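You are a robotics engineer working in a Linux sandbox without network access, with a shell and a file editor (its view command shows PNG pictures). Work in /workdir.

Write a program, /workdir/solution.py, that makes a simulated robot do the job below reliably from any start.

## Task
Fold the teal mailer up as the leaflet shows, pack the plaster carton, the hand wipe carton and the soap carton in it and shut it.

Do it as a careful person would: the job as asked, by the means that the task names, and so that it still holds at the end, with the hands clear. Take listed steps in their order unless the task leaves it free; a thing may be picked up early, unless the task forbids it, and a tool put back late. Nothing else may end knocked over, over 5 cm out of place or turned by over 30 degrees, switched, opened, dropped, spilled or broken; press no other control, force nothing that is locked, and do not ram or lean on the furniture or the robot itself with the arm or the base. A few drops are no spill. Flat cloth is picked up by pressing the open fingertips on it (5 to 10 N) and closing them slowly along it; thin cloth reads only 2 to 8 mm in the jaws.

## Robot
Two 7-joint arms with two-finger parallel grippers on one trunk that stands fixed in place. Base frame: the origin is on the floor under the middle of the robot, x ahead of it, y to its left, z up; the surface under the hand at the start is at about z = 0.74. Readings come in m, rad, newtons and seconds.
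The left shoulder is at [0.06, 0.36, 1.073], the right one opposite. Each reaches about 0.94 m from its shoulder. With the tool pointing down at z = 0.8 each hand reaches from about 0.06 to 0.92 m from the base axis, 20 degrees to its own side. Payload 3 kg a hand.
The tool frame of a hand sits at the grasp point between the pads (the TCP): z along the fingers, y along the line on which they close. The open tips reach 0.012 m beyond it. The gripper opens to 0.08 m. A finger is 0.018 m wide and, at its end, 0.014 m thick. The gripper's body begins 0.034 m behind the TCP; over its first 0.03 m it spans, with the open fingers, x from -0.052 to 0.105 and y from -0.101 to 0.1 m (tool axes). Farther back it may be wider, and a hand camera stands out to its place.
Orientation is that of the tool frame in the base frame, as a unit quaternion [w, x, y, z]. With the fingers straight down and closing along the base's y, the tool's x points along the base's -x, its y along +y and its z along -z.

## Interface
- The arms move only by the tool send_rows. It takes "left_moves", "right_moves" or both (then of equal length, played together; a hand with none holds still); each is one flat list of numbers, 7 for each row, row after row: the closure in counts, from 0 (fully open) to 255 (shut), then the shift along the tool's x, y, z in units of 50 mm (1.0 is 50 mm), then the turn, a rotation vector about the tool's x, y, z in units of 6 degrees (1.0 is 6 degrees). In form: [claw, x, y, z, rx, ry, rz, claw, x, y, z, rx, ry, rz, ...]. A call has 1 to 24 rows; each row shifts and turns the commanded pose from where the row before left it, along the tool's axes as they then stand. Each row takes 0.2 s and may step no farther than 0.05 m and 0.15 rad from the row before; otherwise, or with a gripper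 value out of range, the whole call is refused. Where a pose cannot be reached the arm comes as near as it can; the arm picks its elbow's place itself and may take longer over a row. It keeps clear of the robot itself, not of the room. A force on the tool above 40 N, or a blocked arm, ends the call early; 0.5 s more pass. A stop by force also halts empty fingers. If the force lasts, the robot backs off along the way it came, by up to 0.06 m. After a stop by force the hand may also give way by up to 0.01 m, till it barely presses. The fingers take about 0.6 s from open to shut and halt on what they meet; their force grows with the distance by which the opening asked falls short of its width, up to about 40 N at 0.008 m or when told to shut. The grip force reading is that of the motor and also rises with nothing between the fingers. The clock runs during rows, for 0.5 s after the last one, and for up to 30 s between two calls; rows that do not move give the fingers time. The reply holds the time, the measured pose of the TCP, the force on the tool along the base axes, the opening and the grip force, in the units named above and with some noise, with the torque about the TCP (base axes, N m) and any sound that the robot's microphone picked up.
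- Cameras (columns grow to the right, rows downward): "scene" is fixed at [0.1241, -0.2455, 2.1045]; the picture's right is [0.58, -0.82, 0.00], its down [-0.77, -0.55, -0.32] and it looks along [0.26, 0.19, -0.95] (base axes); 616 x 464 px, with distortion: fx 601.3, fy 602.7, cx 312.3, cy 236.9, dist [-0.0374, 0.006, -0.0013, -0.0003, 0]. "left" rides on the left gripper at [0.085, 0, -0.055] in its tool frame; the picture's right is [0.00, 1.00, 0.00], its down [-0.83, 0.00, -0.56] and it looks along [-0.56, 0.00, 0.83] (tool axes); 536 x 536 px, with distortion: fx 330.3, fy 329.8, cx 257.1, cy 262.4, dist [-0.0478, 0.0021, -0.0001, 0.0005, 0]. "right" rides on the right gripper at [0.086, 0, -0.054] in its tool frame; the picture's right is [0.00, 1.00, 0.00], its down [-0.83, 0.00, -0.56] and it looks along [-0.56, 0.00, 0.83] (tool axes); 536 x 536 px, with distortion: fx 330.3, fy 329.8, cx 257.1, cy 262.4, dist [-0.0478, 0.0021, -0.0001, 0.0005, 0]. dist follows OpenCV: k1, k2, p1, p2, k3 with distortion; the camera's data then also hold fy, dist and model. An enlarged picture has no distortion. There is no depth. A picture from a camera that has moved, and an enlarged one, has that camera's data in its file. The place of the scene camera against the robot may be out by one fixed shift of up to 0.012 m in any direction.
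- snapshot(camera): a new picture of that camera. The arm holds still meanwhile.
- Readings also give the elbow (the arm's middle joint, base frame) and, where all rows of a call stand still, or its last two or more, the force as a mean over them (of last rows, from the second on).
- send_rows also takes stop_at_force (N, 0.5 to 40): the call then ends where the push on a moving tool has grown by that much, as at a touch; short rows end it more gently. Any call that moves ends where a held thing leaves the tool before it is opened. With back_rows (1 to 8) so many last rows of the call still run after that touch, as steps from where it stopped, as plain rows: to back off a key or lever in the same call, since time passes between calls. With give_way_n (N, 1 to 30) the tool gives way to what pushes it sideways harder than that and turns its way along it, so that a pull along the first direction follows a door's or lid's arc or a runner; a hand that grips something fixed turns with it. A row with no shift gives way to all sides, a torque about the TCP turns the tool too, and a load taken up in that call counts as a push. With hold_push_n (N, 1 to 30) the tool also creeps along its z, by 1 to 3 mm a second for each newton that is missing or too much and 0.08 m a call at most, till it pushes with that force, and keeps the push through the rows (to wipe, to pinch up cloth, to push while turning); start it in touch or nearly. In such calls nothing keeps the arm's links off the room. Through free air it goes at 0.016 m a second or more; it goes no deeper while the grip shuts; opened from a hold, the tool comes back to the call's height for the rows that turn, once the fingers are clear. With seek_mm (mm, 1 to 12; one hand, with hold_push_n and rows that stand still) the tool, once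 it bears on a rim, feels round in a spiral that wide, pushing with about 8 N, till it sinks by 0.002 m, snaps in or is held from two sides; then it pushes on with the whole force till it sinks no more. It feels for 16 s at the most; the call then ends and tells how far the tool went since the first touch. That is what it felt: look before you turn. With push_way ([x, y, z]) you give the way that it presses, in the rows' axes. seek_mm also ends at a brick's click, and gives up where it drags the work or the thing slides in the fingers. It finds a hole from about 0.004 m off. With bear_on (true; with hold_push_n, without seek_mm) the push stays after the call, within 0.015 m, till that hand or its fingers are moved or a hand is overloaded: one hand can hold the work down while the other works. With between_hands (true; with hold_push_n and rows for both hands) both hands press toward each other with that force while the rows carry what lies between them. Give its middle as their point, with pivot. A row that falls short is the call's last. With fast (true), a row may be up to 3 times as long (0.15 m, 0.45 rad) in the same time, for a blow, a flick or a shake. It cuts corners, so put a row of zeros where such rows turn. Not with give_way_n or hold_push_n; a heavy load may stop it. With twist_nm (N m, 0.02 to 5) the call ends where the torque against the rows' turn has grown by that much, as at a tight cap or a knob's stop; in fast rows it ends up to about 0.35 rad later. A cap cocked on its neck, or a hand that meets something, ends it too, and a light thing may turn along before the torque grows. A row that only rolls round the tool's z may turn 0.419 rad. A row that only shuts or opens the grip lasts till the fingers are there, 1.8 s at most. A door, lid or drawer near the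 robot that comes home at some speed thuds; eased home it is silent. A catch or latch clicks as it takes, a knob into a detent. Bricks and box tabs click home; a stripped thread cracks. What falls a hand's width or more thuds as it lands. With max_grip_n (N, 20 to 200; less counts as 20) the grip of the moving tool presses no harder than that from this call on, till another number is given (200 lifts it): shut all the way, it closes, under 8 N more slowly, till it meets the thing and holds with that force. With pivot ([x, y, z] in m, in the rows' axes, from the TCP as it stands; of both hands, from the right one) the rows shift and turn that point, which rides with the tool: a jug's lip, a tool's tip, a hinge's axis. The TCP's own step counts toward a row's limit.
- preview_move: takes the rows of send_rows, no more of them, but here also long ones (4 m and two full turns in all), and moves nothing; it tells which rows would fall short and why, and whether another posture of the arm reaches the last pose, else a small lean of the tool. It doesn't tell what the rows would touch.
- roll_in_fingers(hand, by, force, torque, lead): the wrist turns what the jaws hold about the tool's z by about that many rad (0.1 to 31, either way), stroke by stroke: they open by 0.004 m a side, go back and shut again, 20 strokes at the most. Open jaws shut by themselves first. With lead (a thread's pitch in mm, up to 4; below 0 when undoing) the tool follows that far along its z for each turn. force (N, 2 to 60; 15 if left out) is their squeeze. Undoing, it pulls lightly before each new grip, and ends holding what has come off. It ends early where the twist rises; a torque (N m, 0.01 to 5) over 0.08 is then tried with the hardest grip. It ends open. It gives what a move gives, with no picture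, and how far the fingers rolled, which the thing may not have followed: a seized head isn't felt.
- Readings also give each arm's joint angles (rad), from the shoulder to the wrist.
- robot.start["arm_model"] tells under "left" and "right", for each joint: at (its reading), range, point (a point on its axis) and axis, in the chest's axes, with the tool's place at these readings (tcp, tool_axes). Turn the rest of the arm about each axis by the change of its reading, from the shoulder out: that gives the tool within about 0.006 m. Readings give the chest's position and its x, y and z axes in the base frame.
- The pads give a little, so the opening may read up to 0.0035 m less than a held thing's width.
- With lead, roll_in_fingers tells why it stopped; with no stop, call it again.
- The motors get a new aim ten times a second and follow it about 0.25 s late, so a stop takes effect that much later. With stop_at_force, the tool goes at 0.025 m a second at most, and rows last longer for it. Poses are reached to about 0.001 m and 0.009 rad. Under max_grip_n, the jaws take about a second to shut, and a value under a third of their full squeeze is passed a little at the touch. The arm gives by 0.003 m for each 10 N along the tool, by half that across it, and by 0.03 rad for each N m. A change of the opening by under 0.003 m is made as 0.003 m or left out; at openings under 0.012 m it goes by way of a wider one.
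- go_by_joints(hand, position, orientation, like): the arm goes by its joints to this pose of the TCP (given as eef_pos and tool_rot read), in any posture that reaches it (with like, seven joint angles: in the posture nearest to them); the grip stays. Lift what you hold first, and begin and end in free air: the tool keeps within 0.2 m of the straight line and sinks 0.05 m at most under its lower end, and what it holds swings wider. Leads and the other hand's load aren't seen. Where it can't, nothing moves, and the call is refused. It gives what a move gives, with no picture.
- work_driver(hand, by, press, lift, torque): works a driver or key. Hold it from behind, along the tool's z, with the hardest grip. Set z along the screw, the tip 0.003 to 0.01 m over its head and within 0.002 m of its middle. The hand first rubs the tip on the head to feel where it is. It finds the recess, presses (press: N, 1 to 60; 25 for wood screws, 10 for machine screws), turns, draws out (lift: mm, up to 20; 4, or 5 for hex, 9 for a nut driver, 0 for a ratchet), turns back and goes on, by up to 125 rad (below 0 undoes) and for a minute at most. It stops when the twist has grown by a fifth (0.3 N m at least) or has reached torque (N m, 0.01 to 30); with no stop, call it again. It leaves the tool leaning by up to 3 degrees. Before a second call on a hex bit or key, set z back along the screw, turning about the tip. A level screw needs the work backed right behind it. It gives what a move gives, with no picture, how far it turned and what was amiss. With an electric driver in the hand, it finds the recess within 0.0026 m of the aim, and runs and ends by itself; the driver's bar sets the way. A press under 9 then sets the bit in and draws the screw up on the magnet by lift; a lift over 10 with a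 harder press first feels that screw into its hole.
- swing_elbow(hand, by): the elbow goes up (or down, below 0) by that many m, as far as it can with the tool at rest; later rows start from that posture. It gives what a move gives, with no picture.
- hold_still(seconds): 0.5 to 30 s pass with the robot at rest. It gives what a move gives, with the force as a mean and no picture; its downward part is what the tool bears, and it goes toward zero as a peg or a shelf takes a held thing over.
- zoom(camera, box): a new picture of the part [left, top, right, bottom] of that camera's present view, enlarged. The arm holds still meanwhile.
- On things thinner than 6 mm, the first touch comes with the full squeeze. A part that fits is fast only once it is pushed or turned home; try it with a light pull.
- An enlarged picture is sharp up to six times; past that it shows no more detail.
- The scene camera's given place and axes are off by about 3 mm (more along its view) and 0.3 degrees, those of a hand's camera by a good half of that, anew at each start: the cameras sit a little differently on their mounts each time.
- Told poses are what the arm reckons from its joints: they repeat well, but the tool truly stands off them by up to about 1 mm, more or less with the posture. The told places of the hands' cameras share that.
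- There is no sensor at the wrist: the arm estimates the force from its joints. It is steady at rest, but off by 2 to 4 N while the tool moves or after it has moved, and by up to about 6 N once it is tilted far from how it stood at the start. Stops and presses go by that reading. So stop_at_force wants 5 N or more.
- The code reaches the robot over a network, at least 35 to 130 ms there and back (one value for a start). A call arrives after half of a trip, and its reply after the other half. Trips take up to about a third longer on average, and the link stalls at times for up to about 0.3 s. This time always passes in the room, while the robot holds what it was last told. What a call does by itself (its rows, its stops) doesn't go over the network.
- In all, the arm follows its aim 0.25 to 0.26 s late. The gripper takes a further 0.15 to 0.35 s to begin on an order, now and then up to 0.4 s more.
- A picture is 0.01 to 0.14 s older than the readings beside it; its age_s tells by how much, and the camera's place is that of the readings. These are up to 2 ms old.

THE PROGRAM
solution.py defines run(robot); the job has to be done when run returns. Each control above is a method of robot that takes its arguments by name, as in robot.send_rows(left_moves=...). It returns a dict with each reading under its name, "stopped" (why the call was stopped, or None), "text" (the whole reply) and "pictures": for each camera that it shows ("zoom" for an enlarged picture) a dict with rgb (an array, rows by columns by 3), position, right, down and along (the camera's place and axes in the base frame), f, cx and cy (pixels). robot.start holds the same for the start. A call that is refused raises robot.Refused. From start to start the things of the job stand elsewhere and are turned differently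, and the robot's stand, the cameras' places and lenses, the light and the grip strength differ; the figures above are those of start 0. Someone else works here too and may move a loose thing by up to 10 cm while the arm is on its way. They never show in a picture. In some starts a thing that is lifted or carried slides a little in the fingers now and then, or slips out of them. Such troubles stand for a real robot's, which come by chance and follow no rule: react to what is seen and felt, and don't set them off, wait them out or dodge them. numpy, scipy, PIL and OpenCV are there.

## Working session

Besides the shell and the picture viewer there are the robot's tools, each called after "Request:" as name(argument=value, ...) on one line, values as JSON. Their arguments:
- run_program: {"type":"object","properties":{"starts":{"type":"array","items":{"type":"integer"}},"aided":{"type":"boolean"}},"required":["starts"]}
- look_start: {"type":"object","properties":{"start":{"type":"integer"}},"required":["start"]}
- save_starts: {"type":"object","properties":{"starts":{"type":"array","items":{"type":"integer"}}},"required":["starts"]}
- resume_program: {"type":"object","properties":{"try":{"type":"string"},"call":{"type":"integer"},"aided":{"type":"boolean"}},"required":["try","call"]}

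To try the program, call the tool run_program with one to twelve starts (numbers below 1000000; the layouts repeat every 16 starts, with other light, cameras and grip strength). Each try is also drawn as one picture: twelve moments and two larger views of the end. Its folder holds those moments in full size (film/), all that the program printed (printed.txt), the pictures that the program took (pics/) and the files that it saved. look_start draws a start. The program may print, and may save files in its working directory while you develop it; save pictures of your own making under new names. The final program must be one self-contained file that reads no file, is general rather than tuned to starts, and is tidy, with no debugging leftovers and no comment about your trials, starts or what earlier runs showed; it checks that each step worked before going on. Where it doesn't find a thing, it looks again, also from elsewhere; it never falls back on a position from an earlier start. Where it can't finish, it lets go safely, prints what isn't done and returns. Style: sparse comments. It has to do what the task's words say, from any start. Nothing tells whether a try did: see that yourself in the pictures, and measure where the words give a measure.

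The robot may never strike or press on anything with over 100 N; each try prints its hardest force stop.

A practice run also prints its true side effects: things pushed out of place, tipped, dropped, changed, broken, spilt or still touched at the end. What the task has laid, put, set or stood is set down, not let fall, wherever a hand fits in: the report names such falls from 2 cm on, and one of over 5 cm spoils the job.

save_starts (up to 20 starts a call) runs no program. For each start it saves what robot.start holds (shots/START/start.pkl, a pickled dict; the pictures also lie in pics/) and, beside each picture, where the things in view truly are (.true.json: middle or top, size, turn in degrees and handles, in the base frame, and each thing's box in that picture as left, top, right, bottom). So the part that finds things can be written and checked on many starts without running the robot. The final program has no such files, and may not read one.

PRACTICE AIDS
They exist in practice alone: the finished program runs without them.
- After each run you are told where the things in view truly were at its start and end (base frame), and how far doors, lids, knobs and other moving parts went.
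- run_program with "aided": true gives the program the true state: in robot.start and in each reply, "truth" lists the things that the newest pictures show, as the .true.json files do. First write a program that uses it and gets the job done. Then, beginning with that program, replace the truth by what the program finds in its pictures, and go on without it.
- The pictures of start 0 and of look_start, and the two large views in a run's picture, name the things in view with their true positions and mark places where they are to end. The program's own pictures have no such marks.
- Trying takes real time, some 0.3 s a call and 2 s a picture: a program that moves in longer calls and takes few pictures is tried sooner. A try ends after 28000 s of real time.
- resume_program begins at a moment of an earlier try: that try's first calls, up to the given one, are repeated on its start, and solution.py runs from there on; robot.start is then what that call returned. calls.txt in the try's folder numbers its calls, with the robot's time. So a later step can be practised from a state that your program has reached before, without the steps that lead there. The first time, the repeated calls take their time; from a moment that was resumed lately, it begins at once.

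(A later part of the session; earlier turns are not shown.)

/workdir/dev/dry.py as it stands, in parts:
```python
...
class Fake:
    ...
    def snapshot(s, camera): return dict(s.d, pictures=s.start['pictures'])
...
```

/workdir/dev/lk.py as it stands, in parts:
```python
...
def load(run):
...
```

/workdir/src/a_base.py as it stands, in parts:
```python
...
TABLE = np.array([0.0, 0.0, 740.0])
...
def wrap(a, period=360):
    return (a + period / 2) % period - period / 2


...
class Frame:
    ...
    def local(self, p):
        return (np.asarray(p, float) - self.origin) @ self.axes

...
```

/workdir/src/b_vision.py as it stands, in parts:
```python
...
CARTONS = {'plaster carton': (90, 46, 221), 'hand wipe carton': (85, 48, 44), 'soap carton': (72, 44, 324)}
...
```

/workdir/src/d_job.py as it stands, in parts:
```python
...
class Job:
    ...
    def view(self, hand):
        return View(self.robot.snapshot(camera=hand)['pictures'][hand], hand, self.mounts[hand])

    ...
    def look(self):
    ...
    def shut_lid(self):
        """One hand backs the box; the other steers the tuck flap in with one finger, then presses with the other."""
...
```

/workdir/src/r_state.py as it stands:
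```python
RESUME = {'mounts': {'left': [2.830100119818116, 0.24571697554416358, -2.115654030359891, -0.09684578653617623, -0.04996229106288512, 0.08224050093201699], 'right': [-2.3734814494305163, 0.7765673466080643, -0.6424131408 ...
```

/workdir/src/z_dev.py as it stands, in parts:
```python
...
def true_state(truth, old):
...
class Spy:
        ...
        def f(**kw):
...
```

View /workdir/tmp/a.png

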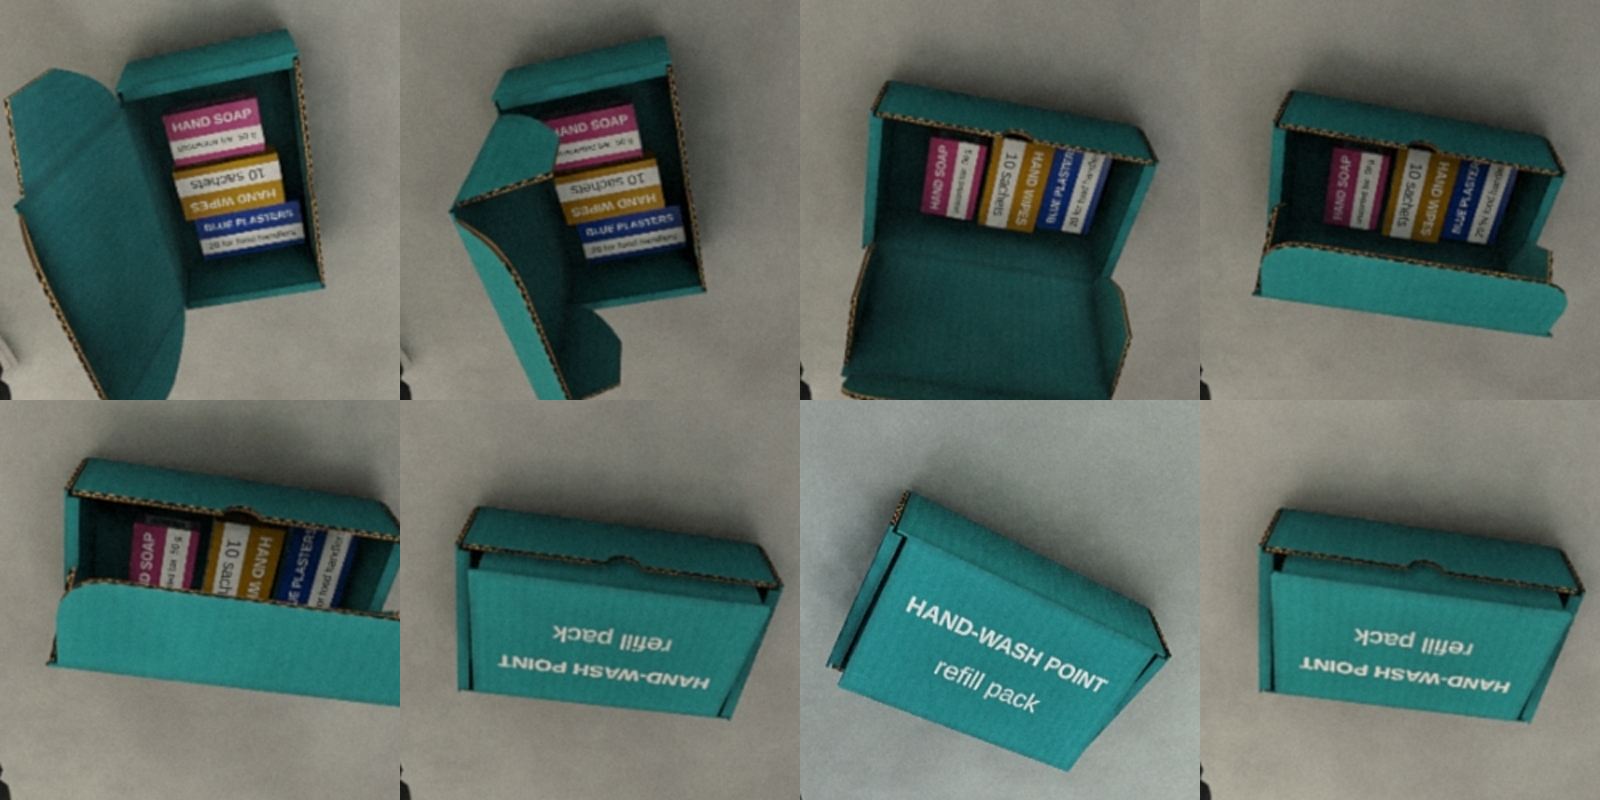

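```bash
cd /workdir; cat > src/x_lid.py <<'EOF'
def EXP(job, spy):
    job.look()
    def show(tag):
        job.view('right'); T = {t['name']: t for s in spy.shots[-3:] for t in s['truth']}; m = true_state(list(T.values()), job.mailer)
        print(tag, ' '.join('%s %s %.0f' % (n[:5], m.frame.local(1000 * np.array(T[n]['centre']) - TABLE).round(), wrap(T[n]['yaw'] - m.frame.yaw, 180)) for n in CARTONS if n in T))
    show('before')
    real = job.move
    def mv(ways, **k):
        real(ways, **k)
        if 'right' in ways and job.arms.told['right'][0][2] < 100: job.robot.snapshot(camera='scene'); job.robot.snapshot(camera='left'); job.robot.snapshot(camera='right'); T = {t['name']: t for s in spy.shots[-3:] for t in s['truth']}; print(' '.join('%s=%.0f' % (''.join(w[0] for w in n.split()[2:]), t['now']) for n, t in T.items() if 'now' in t), 'tilt', T.get('teal mailer', {}).get('tilt'))
    job.move = mv; job.shut_lid()
EOF
python3 dev/res.py 092_start3003 379; src/mk.sh a_base.py b_vision.py c_poses.py d_job.py e_run.py r_state.py z_dev.py x_lid.py
```

```text
[378, 379] [513.4572925287953, -29.26979742246211, -21.139712839772898]
```

Request:
resume_program(try="092_start3003", call=379, aided=true)

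```text
start 3003: the program ran to its end; ended at 792 s after 31 calls; force stops 3, the hardest at 61 N; side effects: none; picture: runs/093_start3003/film.png
truly, at the start (base frame, m): teal mailer middle [0.522, 0.083, 0.741], turned -87.0 degrees; plaster carton middle [0.392, -0.173, 0.748], turned -124.0 degrees; teal mailer inside top [0.526, 0.083, 0.743], turned -87.0 degrees; hand wipe carton middle [0.565, -0.211, 0.748], turned 16.0 degrees; soap carton middle [0.399, 0.323, 0.748], turned 144.0 degrees; teal mailer right inner wall middle [0.533, -0.111, 0.741], turned to 0.0 degrees (shut 90.0, open 0.0); teal mailer right wall top middle [0.531, -0.079, 0.741], turned to 0.0 degrees (shut 90.0, open 0.0); teal mailer left outer wall middle [0.514, 0.213, 0.741], turned to -0.0 degrees (shut 90.0, open 0.0); teal mailer left wall top middle [0.512, 0.245, 0.741], turned to 0.0 degrees (shut 90.0, open 0.0); teal mailer left inner wall middle [0.511, 0.277, 0.741], turned to 0.0 degrees (shut 90.0, open 0.0); teal mailer right outer wall middle [0.529, -0.047, 0.741], turned to -0.0 degrees (shut 90.0, open 0.0); teal mailer right back ear middle [0.615, -0.036, 0.741], turned to 0.0 degrees (shut 90.0, open 0.0); teal mailer left front ear middle [0.428, 0.201, 0.741], turned to -0.0 degrees (shut 90.0, open 0.0); teal mailer left back ear middle [0.601, 0.211, 0.741], turned to 0.0 degrees (shut 90.0, open 0.0); teal mailer front wall middle [0.434, 0.078, 0.741], turned to 0.0 degrees (shut 90.0, open 0.0); teal mailer back wall middle [0.61, 0.088, 0.741], turned to -0.0 degrees (shut 90.0, open 0.0)
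truly, at the end (base frame, m): teal mailer middle [0.513, -0.032, 0.741], turned -20.0 degrees; teal mailer back wall middle [0.533, 0.022, 0.771], turned to 91.1 degrees (shut 90.0, open 0.0); teal mailer tuck flap middle [0.493, -0.085, 0.772], turned to 89.6 degrees (shut 90.0, open 0.0); teal mailer front wall middle [0.492, -0.088, 0.77], turned to 89.3 degrees (shut 90.0, open 0.0); teal mailer lid middle [0.513, -0.032, 0.798], turned to 90.0 degrees (shut 90.0, open 0.0); teal mailer right back ear middle [0.616, -0.036, 0.769], turned to 89.5 degrees (shut 90.0, open 0.0); teal mailer right inner wall middle [0.601, -0.065, 0.771], turned to 91.6 degrees (shut 90.0, open 0.0); teal mailer left wall top middle [0.421, 0.002, 0.799], turned to 91.8 degrees (shut 90.0, open 0.0); teal mailer right wall top middle [0.604, -0.066, 0.8], turned to 87.7 degrees (shut 90.0, open 0.0); teal mailer left front ear middle [0.41, -0.03, 0.77], turned to 89.5 degrees (shut 90.0, open 0.0); teal mailer right outer wall middle [0.608, -0.068, 0.771], turned to 89.5 degrees (shut 90.0, open 0.0); teal mailer left lid wing middle [0.429, -0.002, 0.777], turned to 90.6 degrees (shut 90.0, open 0.0); teal mailer left inner wall middle [0.425, 0.0, 0.771], turned to 87.5 degrees (shut 90.0, open 0.0); teal mailer left outer wall middle [0.418, 0.003, 0.771], turned to 89.5 degrees (shut 90.0, open 0.0); mailer leaflet middle [0.913, 0.013, 0.873], turned -86.0 degrees
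truly, parts that move: teal mailer right inner wall turns from 90 (shut) to 0 (open) degrees: 0 at the start, 0 to 110.9 on the way, 91.6 at the end; teal mailer right wall top turns from 90 (shut) to 0 (open) degrees: 0 at the start, -0.1 to 91.2 on the way, 87.7 at the end; teal mailer left outer wall turns from 90 (shut) to 0 (open) degrees: -0 at the start, -0 to 90.4 on the way, 89.5 at the end; teal mailer left wall top turns from 90 (shut) to 0 (open) degrees: 0 at the start, -0.1 to 99.3 on the way, 91.8 at the end; teal mailer left inner wall turns from 90 (shut) to 0 (open) degrees: 0 at the start, 0 to 107.2 on the way, 87.5 at the end; teal mailer right outer wall turns from 90 (shut) to 0 (open) degrees: -0 at the start, -0 to 90.4 on the way, 89.5 at the end; teal mailer right back ear turns from 90 (shut) to 0 (open) degrees: 0 at the start, 0 to 148.9 on the way, 89.5 at the end; teal mailer left front ear turns from 90 (shut) to 0 (open) degrees: -0 at the start, -27.9 to 149.9 on the way, 89.5 at the end
before plast [-60.  -5.  11.] -89 hand  [-12.   5.  11.] -90 soap  [40.  9. 11.] -90
tf=103 bw=91 l=68 fw=90 rlw=91 llw=91 riw=92 rwt=88 lwt=92 row=90 lbe=90 rbe=90 rfe=90 lfe=90 liw=88 low=90 tilt 0
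tf=103 bw=91 l=69 fw=90 rbe=90 llw=91 riw=92 rwt=88 lwt=92 rfe=90 row=90 lfe=90 liw=88 low=90 tilt 0
tf=102 bw=91 fw=90 l=69 rbe=90 llw=91 riw=92 lfe=90 rfe=90 lwt=92 rwt=88 row=90 liw=88 low=90 tilt 0
tf=95 bw=91 fw=89 l=84 rbe=90 lfe=90 llw=91 riw=92 lwt=92 rwt=88 liw=88 row=90 low=90 tilt 0
bw=91 tf=90 fw=89 l=90 rbe=90 lfe=90 llw=91 riw=92 lwt=92 liw=88 rwt=88 row=90 low=90 tilt 0
```

```bash
cd /workdir; cat > solution.py <<'EOF'
import numpy as np, cv2
def run(robot):
    T = {}; ims = []
    for c in ('scene', 'left', 'right'):
        r = robot.snapshot(camera=c); T.update({t['name']: t for t in r['truth']}); ims.append(cv2.resize(r['pictures'][c]['rgb'], (536, 536)))
    cv2.imwrite('look.png', cv2.cvtColor(np.hstack(ims), cv2.COLOR_RGB2BGR))
    for n, t in T.items(): print(n.replace('teal mailer ', ''), t.get('centre'), t.get('now', t.get('yaw')), t.get('tilt', ''))
EOF
```

```text
(no output)
```

Request:
resume_program(try="092_start3003", call=388, aided=true)

```text
start 3003: the program ran to its end; ended at 782 s after 3 calls; force stops 0; side effects: refill box lid is still touched; refill box flap is still touched; picture: runs/094_start3003/film.png
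truly, at the start (base frame, m): teal mailer middle [0.522, 0.083, 0.741], turned -87.0 degrees; plaster carton middle [0.392, -0.173, 0.748], turned -124.0 degrees; teal mailer inside top [0.526, 0.083, 0.743], turned -87.0 degrees; hand wipe carton middle [0.565, -0.211, 0.748], turned 16.0 degrees; soap carton middle [0.399, 0.323, 0.748], turned 144.0 degrees; teal mailer right inner wall middle [0.533, -0.111, 0.741], turned to 0.0 degrees (shut 90.0, open 0.0); teal mailer right wall top middle [0.531, -0.079, 0.741], turned to 0.0 degrees (shut 90.0, open 0.0); teal mailer left outer wall middle [0.514, 0.213, 0.741], turned to -0.0 degrees (shut 90.0, open 0.0); teal mailer left wall top middle [0.512, 0.245, 0.741], turned to 0.0 degrees (shut 90.0, open 0.0); teal mailer left inner wall middle [0.511, 0.277, 0.741], turned to 0.0 degrees (shut 90.0, open 0.0); teal mailer right outer wall middle [0.529, -0.047, 0.741], turned to -0.0 degrees (shut 90.0, open 0.0); teal mailer right back ear middle [0.615, -0.036, 0.741], turned to 0.0 degrees (shut 90.0, open 0.0); teal mailer left front ear middle [0.428, 0.201, 0.741], turned to -0.0 degrees (shut 90.0, open 0.0); teal mailer left back ear middle [0.601, 0.211, 0.741], turned to 0.0 degrees (shut 90.0, open 0.0); teal mailer front wall middle [0.434, 0.078, 0.741], turned to 0.0 degrees (shut 90.0, open 0.0); teal mailer back wall middle [0.61, 0.088, 0.741], turned to -0.0 degrees (shut 90.0, open 0.0)
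truly, at the end (base frame, m): teal mailer middle [0.51, -0.036, 0.741], turned -20.0 degrees; plaster carton middle [0.45, -0.019, 0.751], turned -109.0 degrees; teal mailer tuck flap middle [0.486, -0.101, 0.822], turned to 62.0 degrees (shut 90.0, open 0.0); teal mailer back wall middle [0.53, 0.019, 0.771], turned to 91.3 degrees (shut 90.0, open 0.0); teal mailer front wall middle [0.49, -0.091, 0.77], turned to 89.6 degrees (shut 90.0, open 0.0); teal mailer lid middle [0.511, -0.032, 0.819], turned to 68.7 degrees (shut 90.0, open 0.0); teal mailer right back ear middle [0.613, -0.039, 0.769], turned to 89.5 degrees (shut 90.0, open 0.0); teal mailer left lid wing middle [0.424, -0.01, 0.799], turned to 90.7 degrees (shut 90.0, open 0.0); teal mailer right wall top middle [0.602, -0.069, 0.8], turned to 87.6 degrees (shut 90.0, open 0.0); teal mailer left wall top middle [0.418, -0.002, 0.799], turned to 91.7 degrees (shut 90.0, open 0.0); teal mailer right outer wall middle [0.605, -0.07, 0.771], turned to 89.5 degrees (shut 90.0, open 0.0); teal mailer left inner wall middle [0.422, -0.003, 0.771], turned to 87.6 degrees (shut 90.0, open 0.0); teal mailer left outer wall middle [0.415, -0.001, 0.771], turned to 89.5 degrees (shut 90.0, open 0.0); mailer leaflet middle [0.913, 0.013, 0.873], turned -86.0 degrees
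truly, parts that move: teal mailer right inner wall turns from 90 (shut) to 0 (open) degrees: 0 at the start, 0 to 91.7 on the way, 91.7 at the end; teal mailer right wall top turns from 90 (shut) to 0 (open) degrees: 0 at the start, 0 to 87.7 on the way, 87.6 at the end; teal mailer left outer wall turns from 90 (shut) to 0 (open) degrees: -0 at the start, -0 to 89.5 on the way, 89.5 at the end; teal mailer left wall top turns from 90 (shut) to 0 (open) degrees: 0 at the start, 0 to 91.8 on the way, 91.7 at the end; teal mailer left inner wall turns from 90 (shut) to 0 (open) degrees: 0 at the start, 0 to 87.6 on the way, 87.6 at the end; teal mailer right outer wall turns from 90 (shut) to 0 (open) degrees: -0 at the start, -0 to 89.5 on the way, 89.5 at the end; teal mailer right back ear turns from 90 (shut) to 0 (open) degrees: 0 at the start, 0 to 89.5 on the way, 89.5 at the end; teal mailer left front ear turns from 90 (shut) to 0 (open) degrees: -0 at the start, -0 to -0 on the way, -0 at the end
teal mailer [0.51, -0.036, 0.741] -20.0 0
plaster carton [0.45, -0.019, 0.751] -109.0 0
inside None -20.0 
hand wipe carton [0.5, -0.027, 0.751] 70.0 0
soap carton [0.552, -0.042, 0.751] -110.0 0
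tuck flap [0.486, -0.101, 0.822] 62.0 
back wall [0.53, 0.019, 0.771] 91.3 
front wall [0.49, -0.091, 0.77] 89.6 
lid [0.511, -0.032, 0.819] 68.7 
right lid wing [0.592, -0.071, 0.799] 91.4 
left lid wing [0.424, -0.01, 0.799] 90.7 
right wall top [0.602, -0.069, 0.8] 87.6 
right inner wall [0.598, -0.068, 0.771] 91.7 
left wall top [0.418, -0.002, 0.799] 91.7 
right outer wall [0.605, -0.07, 0.771] 89.5 
left inner wall [0.422, -0.003, 0.771] 87.6 
right back ear [0.613, -0.039, 0.769] 89.5 
left outer wall [0.415, -0.001, 0.771] 89.5 
mailer leaflet [0.913, 0.013, 0.873] -86.0 0
```

View /workdir/runs/094_start3003/look.png

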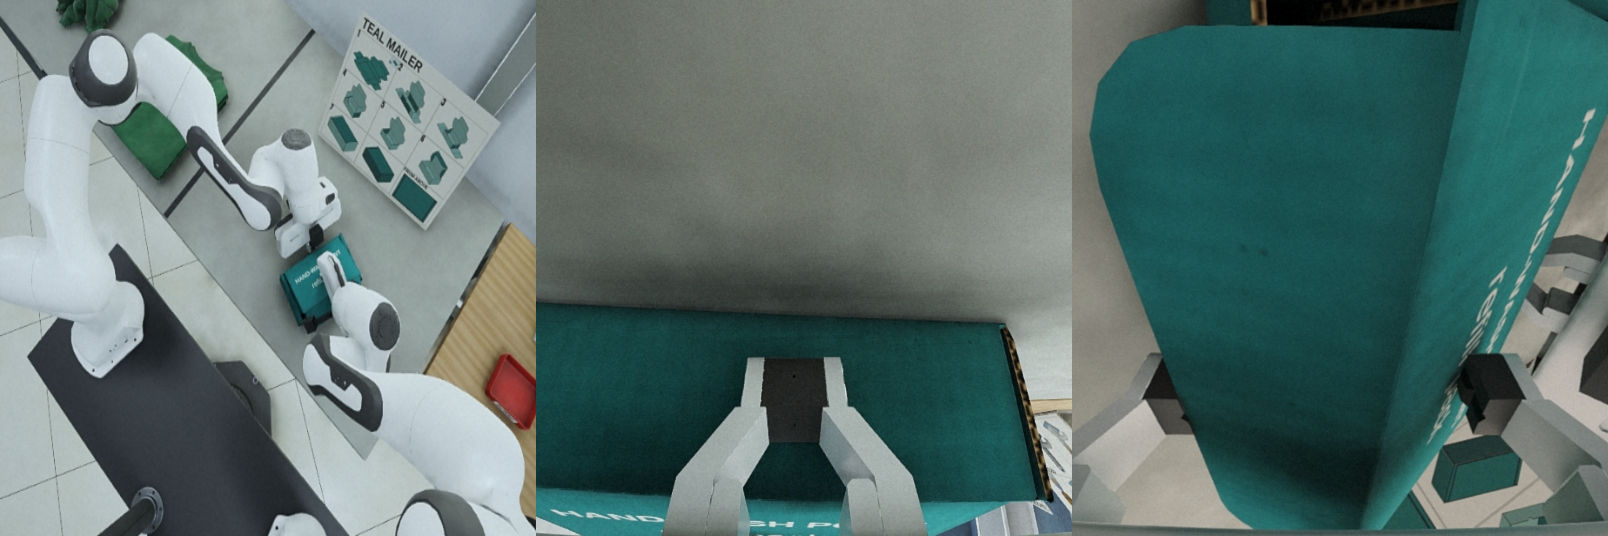

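Request:
resume_program(try="092_start3003", call=385, aided=true)

```text
start 3003: the program ran to its end; ended at 777 s after 3 calls; force stops 0; side effects: refill box back is still touched; refill box flap is still touched; picture: runs/095_start3003/film.png
truly, at the start (base frame, m): teal mailer middle [0.522, 0.083, 0.741], turned -87.0 degrees; plaster carton middle [0.392, -0.173, 0.748], turned -124.0 degrees; teal mailer inside top [0.526, 0.083, 0.743], turned -87.0 degrees; hand wipe carton middle [0.565, -0.211, 0.748], turned 16.0 degrees; soap carton middle [0.399, 0.323, 0.748], turned 144.0 degrees; teal mailer right inner wall middle [0.533, -0.111, 0.741], turned to 0.0 degrees (shut 90.0, open 0.0); teal mailer right wall top middle [0.531, -0.079, 0.741], turned to 0.0 degrees (shut 90.0, open 0.0); teal mailer left outer wall middle [0.514, 0.213, 0.741], turned to -0.0 degrees (shut 90.0, open 0.0); teal mailer left wall top middle [0.512, 0.245, 0.741], turned to 0.0 degrees (shut 90.0, open 0.0); teal mailer left inner wall middle [0.511, 0.277, 0.741], turned to 0.0 degrees (shut 90.0, open 0.0); teal mailer right outer wall middle [0.529, -0.047, 0.741], turned to -0.0 degrees (shut 90.0, open 0.0); teal mailer right back ear middle [0.615, -0.036, 0.741], turned to 0.0 degrees (shut 90.0, open 0.0); teal mailer left front ear middle [0.428, 0.201, 0.741], turned to -0.0 degrees (shut 90.0, open 0.0); teal mailer left back ear middle [0.601, 0.211, 0.741], turned to 0.0 degrees (shut 90.0, open 0.0); teal mailer front wall middle [0.434, 0.078, 0.741], turned to 0.0 degrees (shut 90.0, open 0.0); teal mailer back wall middle [0.61, 0.088, 0.741], turned to -0.0 degrees (shut 90.0, open 0.0)
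truly, at the end (base frame, m): teal mailer middle [0.514, -0.028, 0.741], turned -21.0 degrees; plaster carton middle [0.456, -0.011, 0.751], turned -110.0 degrees; teal mailer tuck flap middle [0.496, -0.076, 0.817], turned to 103.3 degrees (shut 90.0, open 0.0); teal mailer back wall middle [0.535, 0.027, 0.771], turned to 90.8 degrees (shut 90.0, open 0.0); teal mailer lid middle [0.516, -0.023, 0.821], turned to 67.5 degrees (shut 90.0, open 0.0); teal mailer front wall middle [0.493, -0.083, 0.77], turned to 90.2 degrees (shut 90.0, open 0.0); teal mailer right back ear middle [0.617, -0.032, 0.769], turned to 89.5 degrees (shut 90.0, open 0.0); teal mailer left lid wing middle [0.429, 0.0, 0.801], turned to 90.7 degrees (shut 90.0, open 0.0); teal mailer right inner wall middle [0.602, -0.061, 0.771], turned to 91.6 degrees (shut 90.0, open 0.0); teal mailer right wall top middle [0.606, -0.063, 0.8], turned to 87.7 degrees (shut 90.0, open 0.0); teal mailer left wall top middle [0.423, 0.007, 0.799], turned to 91.8 degrees (shut 90.0, open 0.0); teal mailer right outer wall middle [0.609, -0.064, 0.771], turned to 89.5 degrees (shut 90.0, open 0.0); teal mailer left front ear middle [0.411, -0.024, 0.769], turned to 89.5 degrees (shut 90.0, open 0.0); teal mailer left inner wall middle [0.427, 0.006, 0.771], turned to 87.5 degrees (shut 90.0, open 0.0); teal mailer left outer wall middle [0.42, 0.008, 0.771], turned to 89.5 degrees (shut 90.0, open 0.0); mailer leaflet middle [0.913, 0.013, 0.873], turned -86.0 degrees
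truly, parts that move: teal mailer right inner wall turns from 90 (shut) to 0 (open) degrees: 0 at the start, 0 to 91.6 on the way, 91.6 at the end; teal mailer right wall top turns from 90 (shut) to 0 (open) degrees: 0 at the start, 0 to 87.7 on the way, 87.7 at the end; teal mailer left outer wall turns from 90 (shut) to 0 (open) degrees: -0 at the start, -0 to 89.5 on the way, 89.5 at the end; teal mailer left wall top turns from 90 (shut) to 0 (open) degrees: 0 at the start, 0 to 91.8 on the way, 91.8 at the end; teal mailer left inner wall turns from 90 (shut) to 0 (open) degrees: 0 at the start, 0 to 87.5 on the way, 87.5 at the end; teal mailer right outer wall turns from 90 (shut) to 0 (open) degrees: -0 at the start, -0 to 89.5 on the way, 89.5 at the end; teal mailer right back ear turns from 90 (shut) to 0 (open) degrees: 0 at the start, 0 to 89.5 on the way, 89.5 at the end; teal mailer left front ear turns from 90 (shut) to 0 (open) degrees: -0 at the start, -0 to 89.5 on the way, 89.5 at the end
teal mailer [0.514, -0.028, 0.741] -21.0 0
plaster carton [0.456, -0.011, 0.751] -110.0 0
inside None -21.0 
hand wipe carton [0.505, -0.019, 0.751] 69.0 0
soap carton [0.555, -0.035, 0.751] -111.0 0
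tuck flap [0.496, -0.076, 0.817] 103.3 
back wall [0.535, 0.027, 0.771] 90.8 
lid [0.516, -0.023, 0.821] 67.5 
front wall [0.493, -0.083, 0.77] 90.2 
right lid wing [0.596, -0.064, 0.801] 91.4 
left lid wing [0.429, 0.0, 0.801] 90.7 
right inner wall [0.602, -0.061, 0.771] 91.6 
right wall top [0.606, -0.063, 0.8] 87.7 
left wall top [0.423, 0.007, 0.799] 91.8 
right outer wall [0.609, -0.064, 0.771] 89.5 
left back ear [0.435, 0.037, 0.769] 89.5 
right back ear [0.617, -0.032, 0.769] 89.5 
left front ear [0.411, -0.024, 0.769] 89.5 
left inner wall [0.427, 0.006, 0.771] 87.5 
left outer wall [0.42, 0.008, 0.771] 89.5 
mailer leaflet [0.913, 0.013, 0.873] -86.0 0
```

```bash
cd /workdir/runs; awk '$1>268 && $1<285' 092_start3003/moves.txt | cut -c1-120; for r in 09[12]*; do echo $r $(grep -A1 "pack:128[69]" $r/moves.txt | grep "197" | grep -o "[lr]\[[-0-9 ]*\]" | head -8 ); done; cd 092_start3003;  python3 - <<'EOF'
import pickle, numpy as np, cv2
L=pickle.load(open('log.pkl','rb'))
S={s['n']:s for s in L['shots']}
ims=[S[n]['pic']['rgb'] for n in (272,278,296,314)]
cv2.imwrite('/workdir/tmp/a.png', cv2.cvtColor(np.hstack(ims),cv2.COLOR_RGB2BGR)[100:,:])
EOF
```

```text
269 t558 pick:941 l[-404  -68  300] e1.5 F[-2  0 -3] o80 r[ 335 -158  130] e0.5 F[ 1 -1  2] o80
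271 t560 pick:949 r[ 335 -159   85] e0.8 F[ 0 -2  1] o80
273 t561 pick:953 r[ 335 -158   78] e0.4 F[ 0 -1 -1] o58
274 t564 <genexpr>:197 r[ 335 -158   21] e0.9 F[-1  0 -1] o58
275 t566 pick:956 r[ 334 -158   21] e0.8 F[-1  0 -1] o44
276 t566 pick:959 r[ 335 -158   49] e0.9 F[ 0 -1 -1] o44
277 t568 pack:1283 r[260   4  49] e0.9 F[ 0 -2 -1] o44
279 t571 pack:1289 r[-1 -4 48] e0.7 F[-1 -1  0] o44
280 t574 <genexpr>:197 r[-42  -4  28] e0.7 F[1 1 1] o44
281 t576 pack:1291 r[-42  -4  28] e0.6 F[2 1 1] o54
282 t577 pack:1293 r[-41  -4  90] e0.4 F[1 0 0] o54
283 t578 views:818 l[-404  -68  300] e1.4 F[-2  1 -2] o80 r[-41  -5 270] e0.8 F[2 0 0] o54
284 t581 views:818 l[-143    0  336] e2.4 F[ 0  0 -3] o80 r[133 -10 335] e1.0 F[2 1 0] o79
091_start120 r[-41 7 28] r[-11 6 37] l[40 7 36]
091_start125 r[-41 4 28] r[30 4 40] l[43 7 57]
091_start126 r[-41 8 29] r[-10 4 35] l[40 3 36]
091_start141 r[-41 5 27] r[-10 2 35] l[41 7 37]
092_start1001 r[-41 4 28] r[-12 5 36] l[39 7 36]
092_start2002 r[-41 5 28] r[-11 8 34] l[41 6 40]
092_start3003 r[-42 -4 28] r[-11 4 35] l[40 3 36]
092_start4004 r[-40 -3 29] r[-10 6 38]
092_start5005 r[-42 5 28] r[-13 6 36] l[40 4 35]
092_start6006 r[-43 3 28] r[-13 3 36] l[ 40 -11 35]
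```

View /workdir/tmp/a.png

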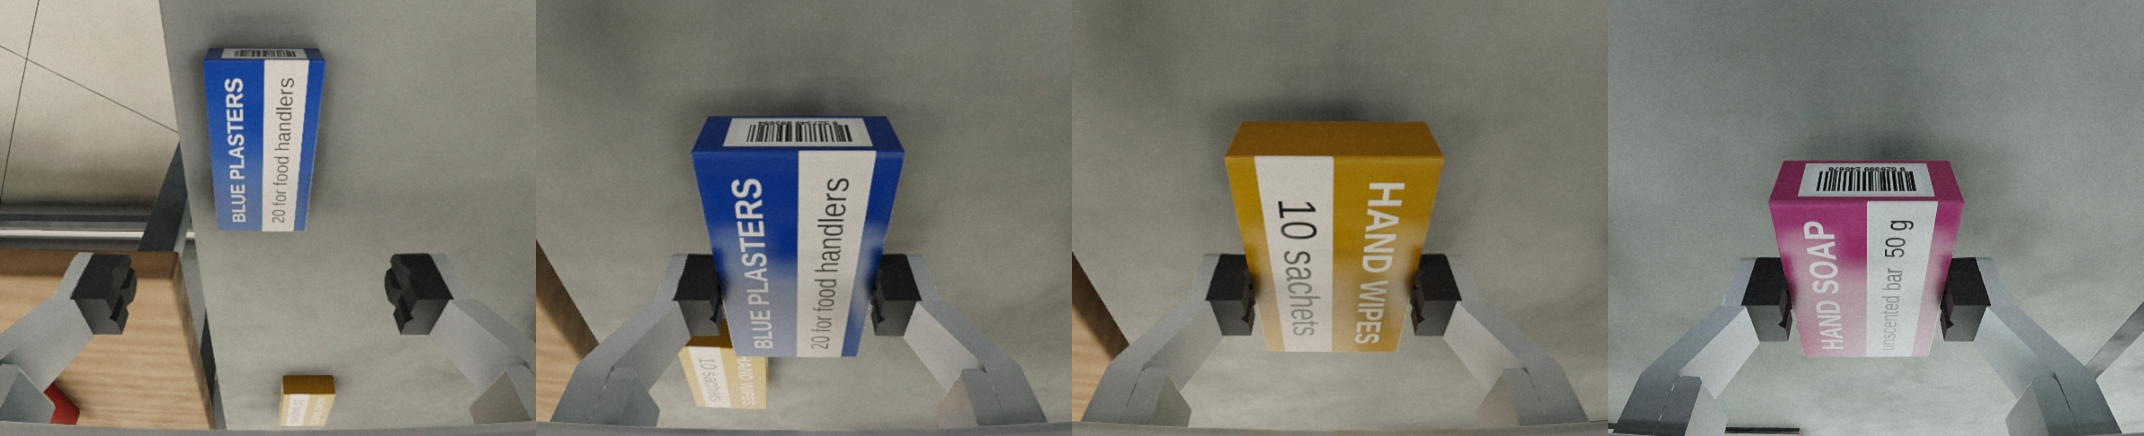

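```bash
cd /workdir/runs; grep -B3 -A3 "short\|out of reach" 092_start1001/moves.txt | cut -c1-250 | head -24; grep -B3 -A1 "drag_blank.*STOP" 092_start1001/moves.txt 092_start3003/moves.txt -h | cut -c1-150; awk '$1>305 && $1<322' 092_start5005/moves.txt | cut -c1-120; python3 - <<'EOF'
import pickle
L=pickle.load(open('092_start1001/log.pkl','rb'))
print(L['looks'][5]['cartons'], L['looks'][5]['span'])
EOF
sed -n '/^def in_nook/,$p' ../src/c_poses.py
```

```text
66 t166 views:818 l[  16 -132  329] e1.8 F[0 0 0] o80 r[  7 442 330] e0.3 F[-1  0  1] o80
69 t170 views:818 l[-114    7  270] e1.5 F[-1  1 -2] o80 r[115  -1 270] e0.6 F[ 1 -1  1] o80
72 t179 drag_blank:1020 l[-176   82   62] e1.9 F[-1  0 -1] o0 r[177 -82  63] e0.8 F[ 1 -1  1] o0
73 t180 elbows_out:236 l[-177   82   62] e1.8 F[-1  0 -1] o0 r[177 -81  63] e0.2 F[1 0 1] o0 | right hand out of reach, approached as far as the arm can: row 1
74 t181 drag_blank:1021 l[-177   82   20] e1.5 F[ 0  0 -1] o0 r[177 -80  21] e0.6 F[1 0 0] o0
75 t183 drag_blank:1022 l[-173   79   13] e1.4 F[-1  0  0] o0 r[174 -78  14] e0.6 F[ 1 -1 -1] o0
76 t188 drag_blank:1025 l[-162    5   14] e2.0 F[ 0  3 -2] o0 r[210  36  14] e1.3 F[0 0 0] o0
--
276 t630 views:818 l[-97  -5 270] e1.6 F[-1  1 -3] o26 r[ 50 -98 270] e0.3 F[ 1 -2 -1] o36
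277 t633 views:818 l[-137   -4  333] e1.7 F[ 0  1 -1] o80 r[137  -4 334] e0.4 F[ 1 -1 -1] o80
280 t639 pick:941 l[-399  -87  298] e3.0 F[ 0  2 -1] o80 r[ 340 -143  129] e2.2 F[ 2 -1  2] o80
282 t640 pick:949 r[ 340 -143  123] e38.2 F[ 1 -1  2] o80 | right hand out of reach, approached as far as the arm can: row 1 (row 1: the arm would meet the robot's body; short by 0.017 m and 0.0 rad)
283 t642 let_go:244 l[-399  -87  298] e2.9 F[ 0  2 -1] o80 r[ 340 -143  123] e0.0 F[ 1 -1  2] o80
284 t644 let_go:249 r[ 340 -143  123] e0.0 F[ 1 -1  2] o80
285 t646 let_go:252 r[ 340 -143  270] e0.2 F[1 0 1] o80
52 t104 drag_blank:1025 l[-94 -34  13] e1.4 F[-3 -1 -1] o0 r[219 172  13] e1.2 F[4 0 2] o0
53 t110 drag_blank:1025 l[ 22 -89  13] e1.4 F[-5 -3  0] o0 r[162 258  14] e2.0 F[6 3 5] o0
54 t115 drag_blank:1025 l[148 -70  13] e2.1 F[ -7 -10   8] o0 r[ 65 295  13] e0.9 F[4 5 7] o0
55 t118 drag_blank:1025 l[201 -36  13] e69.5 F[-2 -2 -1] o0 r[ 18 292  14] e57.7 F[1 2 1] o0 STOP stopped in row 13 (left hand): the force on the tool
56 t120 let_go:244 l[200 -35  13] e0.3 F[ 0 -3  0] o0 r[ 18 292  14] e0.1 F[0 2 1] o0
--
46 t72 drag_blank:1022 l[-175   78   14] e1.0 F[-1  2 -3] o0 r[175 -78  15] e1.6 F[ 2  0 -1] o0
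47 t77 drag_blank:1025 l[-94 -28  13] e1.9 F[-2  7 -1] o0 r[ 267 -133   13] e1.3 F[ 1 -2  0] o0
48 t82 drag_blank:1025 l[ -43 -148   13] e1.9 F[-5  4  2] o0 r[286  27  14] e2.2 F[-1  0  0] o0
49 t85 drag_blank:1025 l[ -10 -175   14] e27.9 F[ 2  0 -2] o4 r[269  75  14] e32.9 F[ 0  0 -1] o0 STOP stopped in row 9 (left hand): the force on the 
50 t86 let_go:244 l[ -11 -174   13] e0.6 F[1 0 2] o0 r[268  75  14] e0.6 F[-1  0 -1] o0
306 t596 pick:949 l[-339 -148   85] e0.1 F[ 1 -1  1] o80
308 t598 pick:953 l[-339 -148   78] e0.4 F[ 1 -1  0] o56
309 t600 <genexpr>:197 l[-339 -147   21] e0.9 F[ 2 -1  0] o56
310 t602 pick:956 l[-339 -147   21] e0.9 F[ 1 -1  0] o43
311 t603 pick:959 l[-339 -147   49] e0.8 F[ 0 -2 -1] o43
312 t605 pack:1283 l[-261    0   49] e4.5 F[ 1 -1  1] o7 STOP stopped in row 6 (left hand): the held thing left the tool
313 t606 pack:1283 l[-260    4   48] e0.6 F[ 1 -1  1] o0
314 t607 pack:1283 l[-260    4   48] e0.7 F[ 1 -1  1] o0
316 t609 let_go:244 l[-260    4   48] e0.7 F[ 1 -1  1] o0 r[397 -99 301] e1.2 F[ 0  0 -1] o80
317 t612 let_go:252 l[-260    4  270] e0.6 F[ 1  0 -1] o0
318 t616 views:818 l[-139   -3  334] e1.2 F[ 0 -1 -1] o80 r[135  -7 336] e1.7 F[ 0 -2  0] o80
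321 t620 pick:941 l[-290  -44  129] e0.9 F[ 1 -1  0] o80 r[ 397 -101  300] e1.5 F[ 2  0 -1] o80
{'soap carton': (np.float64(417.2795539509303), np.float64(295.47694928395583), 46.5123882418665), 'plaster carton': (np.float64(390.39084771011574), np.float64(-369.19610106317197), 179.69699911366092), 'hand wipe carton': (np.float64(689.0392003289858), np.float64(-324.5195786818301), 179.890553794926)} (np.float64(-426.0), np.float64(368.0))
def in_nook(blank, pair, side, gap, z, turn=45):
    """Shut fingers, set slantwise, in one of two opposite nooks of the flat blank between an ear and a side flap."""
    x, y = np.array([153, 56.5]) + TIP[:2].sum() * cos(45) + gap
    lean = ry(-2.5 * side) @ rx(-1.5 * side * pair)
    return blank.pose((side * x, -side * pair * y, z), lean @ upright(turn))


def plan_drags(blank, goal):
    """Lists of places to drag the blank along, each with the pair of nooks that keeps the arms apart."""
    drags, hub = [], goal.sub(0, 55).origin
    while len(drags) < 4:
        want = wrap(goal.yaw - blank.yaw)
        lines = {pair: (blank.yaw - 23 * pair) % 180 for pair in SIDES}
        turns = {pair: np.clip(want, 19 - line, 161 - line) for pair, line in lines.items() if 16 < line < 164}
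        pair = min(turns, key=lambda pair: abs(want - turns[pair]))
        turn, start = turns[pair], blank.sub(0, 55)
        stops = [start] + [Frame(500, hub[1], blank.yaw + turn * part) for part in (0, 1) if abs(want) > 15]
        stops += [goal.sub(0, 55)] * int(abs(want - turn) < 1)
        places = [a.toward(b, part).sub(0, -55) for a, b in zip(stops, stops[1:]) for part in np.linspace(
            0, 1, 2 + int(np.linalg.norm(b.origin - a.origin) / 20 + abs(wrap(b.yaw - a.yaw)) / 6))[1:]]
        drags.append((pair, [blank] + places))
        if abs(want - turn) < 1:
            break
        blank = places[-1]
    return drags


def clearance(points, name, carton):
    """How far a carton lies from the nearest of some points."""
    beyond = np.abs(carton.local(points)[:, :2]) - np.array(CARTONS[name][:2]) / 2
    return np.linalg.norm(np.maximum(beyond, 0), axis=1).min()
```

```bash
cd /workdir/runs; ls 092_start3003; sed -n 48,50p 092_start3003/calls.txt | cut -c1-300; for r in 07[5-9]* 08* 09[0-2]*; do [ -f $r/moves.txt ] && grep -h "passed its limit" $r/moves.txt | sed -E "s/^([0-9]+) t[0-9]+ ([a-z_]+):.*limit at ([0-9]+).*/$r \2 \3/" ; done | grep -v "091_start125" | awk '{k=$2; a[k]=a[k]" "$3"("substr($1,1,3)")"} END{for(k in a) print k, a[k]}'; echo; for r in 08[4-6]* 09[12]*; do echo $r $(grep "drag_blank:" $r/moves.txt | python3 -c "
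import sys,re
F=[max(abs(int(x)) for x in f.split()) for l in sys.stdin for f in re.findall(r'F\[([-\d ]+)\]',l)]
print(len(F)//2,max(F or [0]))"); done | tr '\n' ';'
```

```text
calls.txt
film
film.png
log.pkl
looks.txt
moves.txt
pics
printed.txt
solution.py
48 82.5 s send_rows
49 84.8 s send_rows
50 86.4 s hold_still
fold_back  40(092)
hold_front  40(092) 40(092)
fold_ears  40(079) 42(080) 40(085) 40(085) 40(091)
drag_blank  40(077) 40(077) 40(077) 40(077) 40(079) 61(079) 40(079) 40(079) 40(079) 40(079) 40(079) 40(080) 40(092) 61(092)
hoist  40(080) 40(092) 40(092)
lock_side  40(079) 49(079) 40(079) 40(092)

084_start4 0 0;085_start15 13 5;085_start2 10 2;085_start3 26 13;086_start19 7 2;086_start22 11 4;086_start23 6 2;086_start28 6 4;091_start120 12 4;091_start125 11 4;091_start126 13 2;091_start141 11 3;092_start1001 14 10;092_start2002 10 3;092_start3003 11 7;092_start4004 7 3;092_start5005 11 2;092_start6006 11 2;
```

```bash
cd /workdir/runs/092_start3003; awk '$1>42 && $1<66' moves.txt | cut -c1-140; python3 - <<'EOF'
import pickle, numpy as np, cv2
L=pickle.load(open('log.pkl','rb'))
S={s['n']:s for s in L['shots']}
print([n for n in S if 40<n<66])
ims=[S[n]['pic']['rgb'] for n in (56,57,62)]
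cv2.imwrite('/workdir/tmp/a.png', cv2.cvtColor(np.hstack(ims),cv2.COLOR_RGB2BGR))
EOF
grep -h "drag_blank.*limit at 61" -B2 ../079*/moves.txt | cut -c1-160
```

```text
43 t68 drag_blank:1020 l[-177   81   63] e0.6 F[ 0  2 -1] o0 r[178 -82  64] e1.5 F[ 0 -1  1] o0
44 t69 elbows_out:236 l[-177   81   63] e0.5 F[ 0  2 -1] o0 r[178 -81  64] e1.0 F[-1 -2  1] o0 | right hand out of reach, approached as far 
45 t70 drag_blank:1021 l[-177   81   20] e0.5 F[ 0  2 -2] o0 r[178 -81  22] e1.6 F[-1 -1  0] o0
46 t72 drag_blank:1022 l[-175   78   14] e1.0 F[-1  2 -3] o0 r[175 -78  15] e1.6 F[ 2  0 -1] o0
47 t77 drag_blank:1025 l[-94 -28  13] e1.9 F[-2  7 -1] o0 r[ 267 -133   13] e1.3 F[ 1 -2  0] o0
48 t82 drag_blank:1025 l[ -43 -148   13] e1.9 F[-5  4  2] o0 r[286  27  14] e2.2 F[-1  0  0] o0
49 t85 drag_blank:1025 l[ -10 -175   14] e27.9 F[ 2  0 -2] o4 r[269  75  14] e32.9 F[ 0  0 -1] o0 STOP stopped in row 9 (left hand): the for
50 t86 let_go:244 l[ -11 -174   13] e0.6 F[1 0 2] o0 r[268  75  14] e0.6 F[-1  0 -1] o0
51 t90 let_go:252 l[  -7 -171  270] e0.4 F[ 0 -2 -4] o0 r[268  75  14] e0.4 F[0 0 0] o0
52 t92 let_go:244 l[  -6 -171  270] e0.5 F[ 0 -2 -4] o0 r[268  75  14] e0.5 F[0 0 0] o0
53 t96 let_go:252 r[264  72 269] e0.9 F[ 0 -3 -1] o0
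54 t100 views:818 l[-136   33  271] e0.8 F[ 0 -1 -4] o80 r[138  16 270] e0.9 F[2 0 0] o80
55 t101 elbows_out:236 l[-136   33  271] e1.1 F[ 0 -1 -3] o80 r[139  16 270] e1.0 F[1 0 0] o80
58 t126 views:818 l[-142   27  331] e1.2 F[-1 -1 -3] o80 r[430  -9 330] e1.3 F[-1 -2  1] o80
61 t131 views:818 l[-141  144  270] e0.6 F[ 0  2 -3] o80 r[-60 -69 270] e1.7 F[0 0 2] o80
64 t138 drag_blank:1020 l[-179   82   62] e2.5 F[ 0 -1 -3] o0 r[177 -80  63] e0.6 F[0 0 0] o0
65 t139 drag_blank:1021 l[-178   82   20] e1.8 F[ 1  0 -2] o0 r[177 -81  20] e0.9 F[0 0 0] o0
[41, 42, 56, 57, 59, 60, 62, 63]
45 t66 drag_blank:964 l[-178   81   21] e0.9 F[ 0 -1  0] o0 r[178 -81  20] e0.9 F[0 0 0] o0  M[1 0] 0 t0
46 t68 drag_blank:965 l[-175   79   14] e1.4 F[ 0 -1  0] o0 r[175 -78  13] e0.7 F[ 1  0 -2] o0  M[1 0] 0 t0
47 t72 drag_blank:968 l[ -15 -168   15] e24.9 F[ 2 -1  0] o0 r[272  75  16] e35.5 F[ 0 -2 11] o0  M[136 -47] 66 t0 STOP stopped in row 21 (left hand): the force
```

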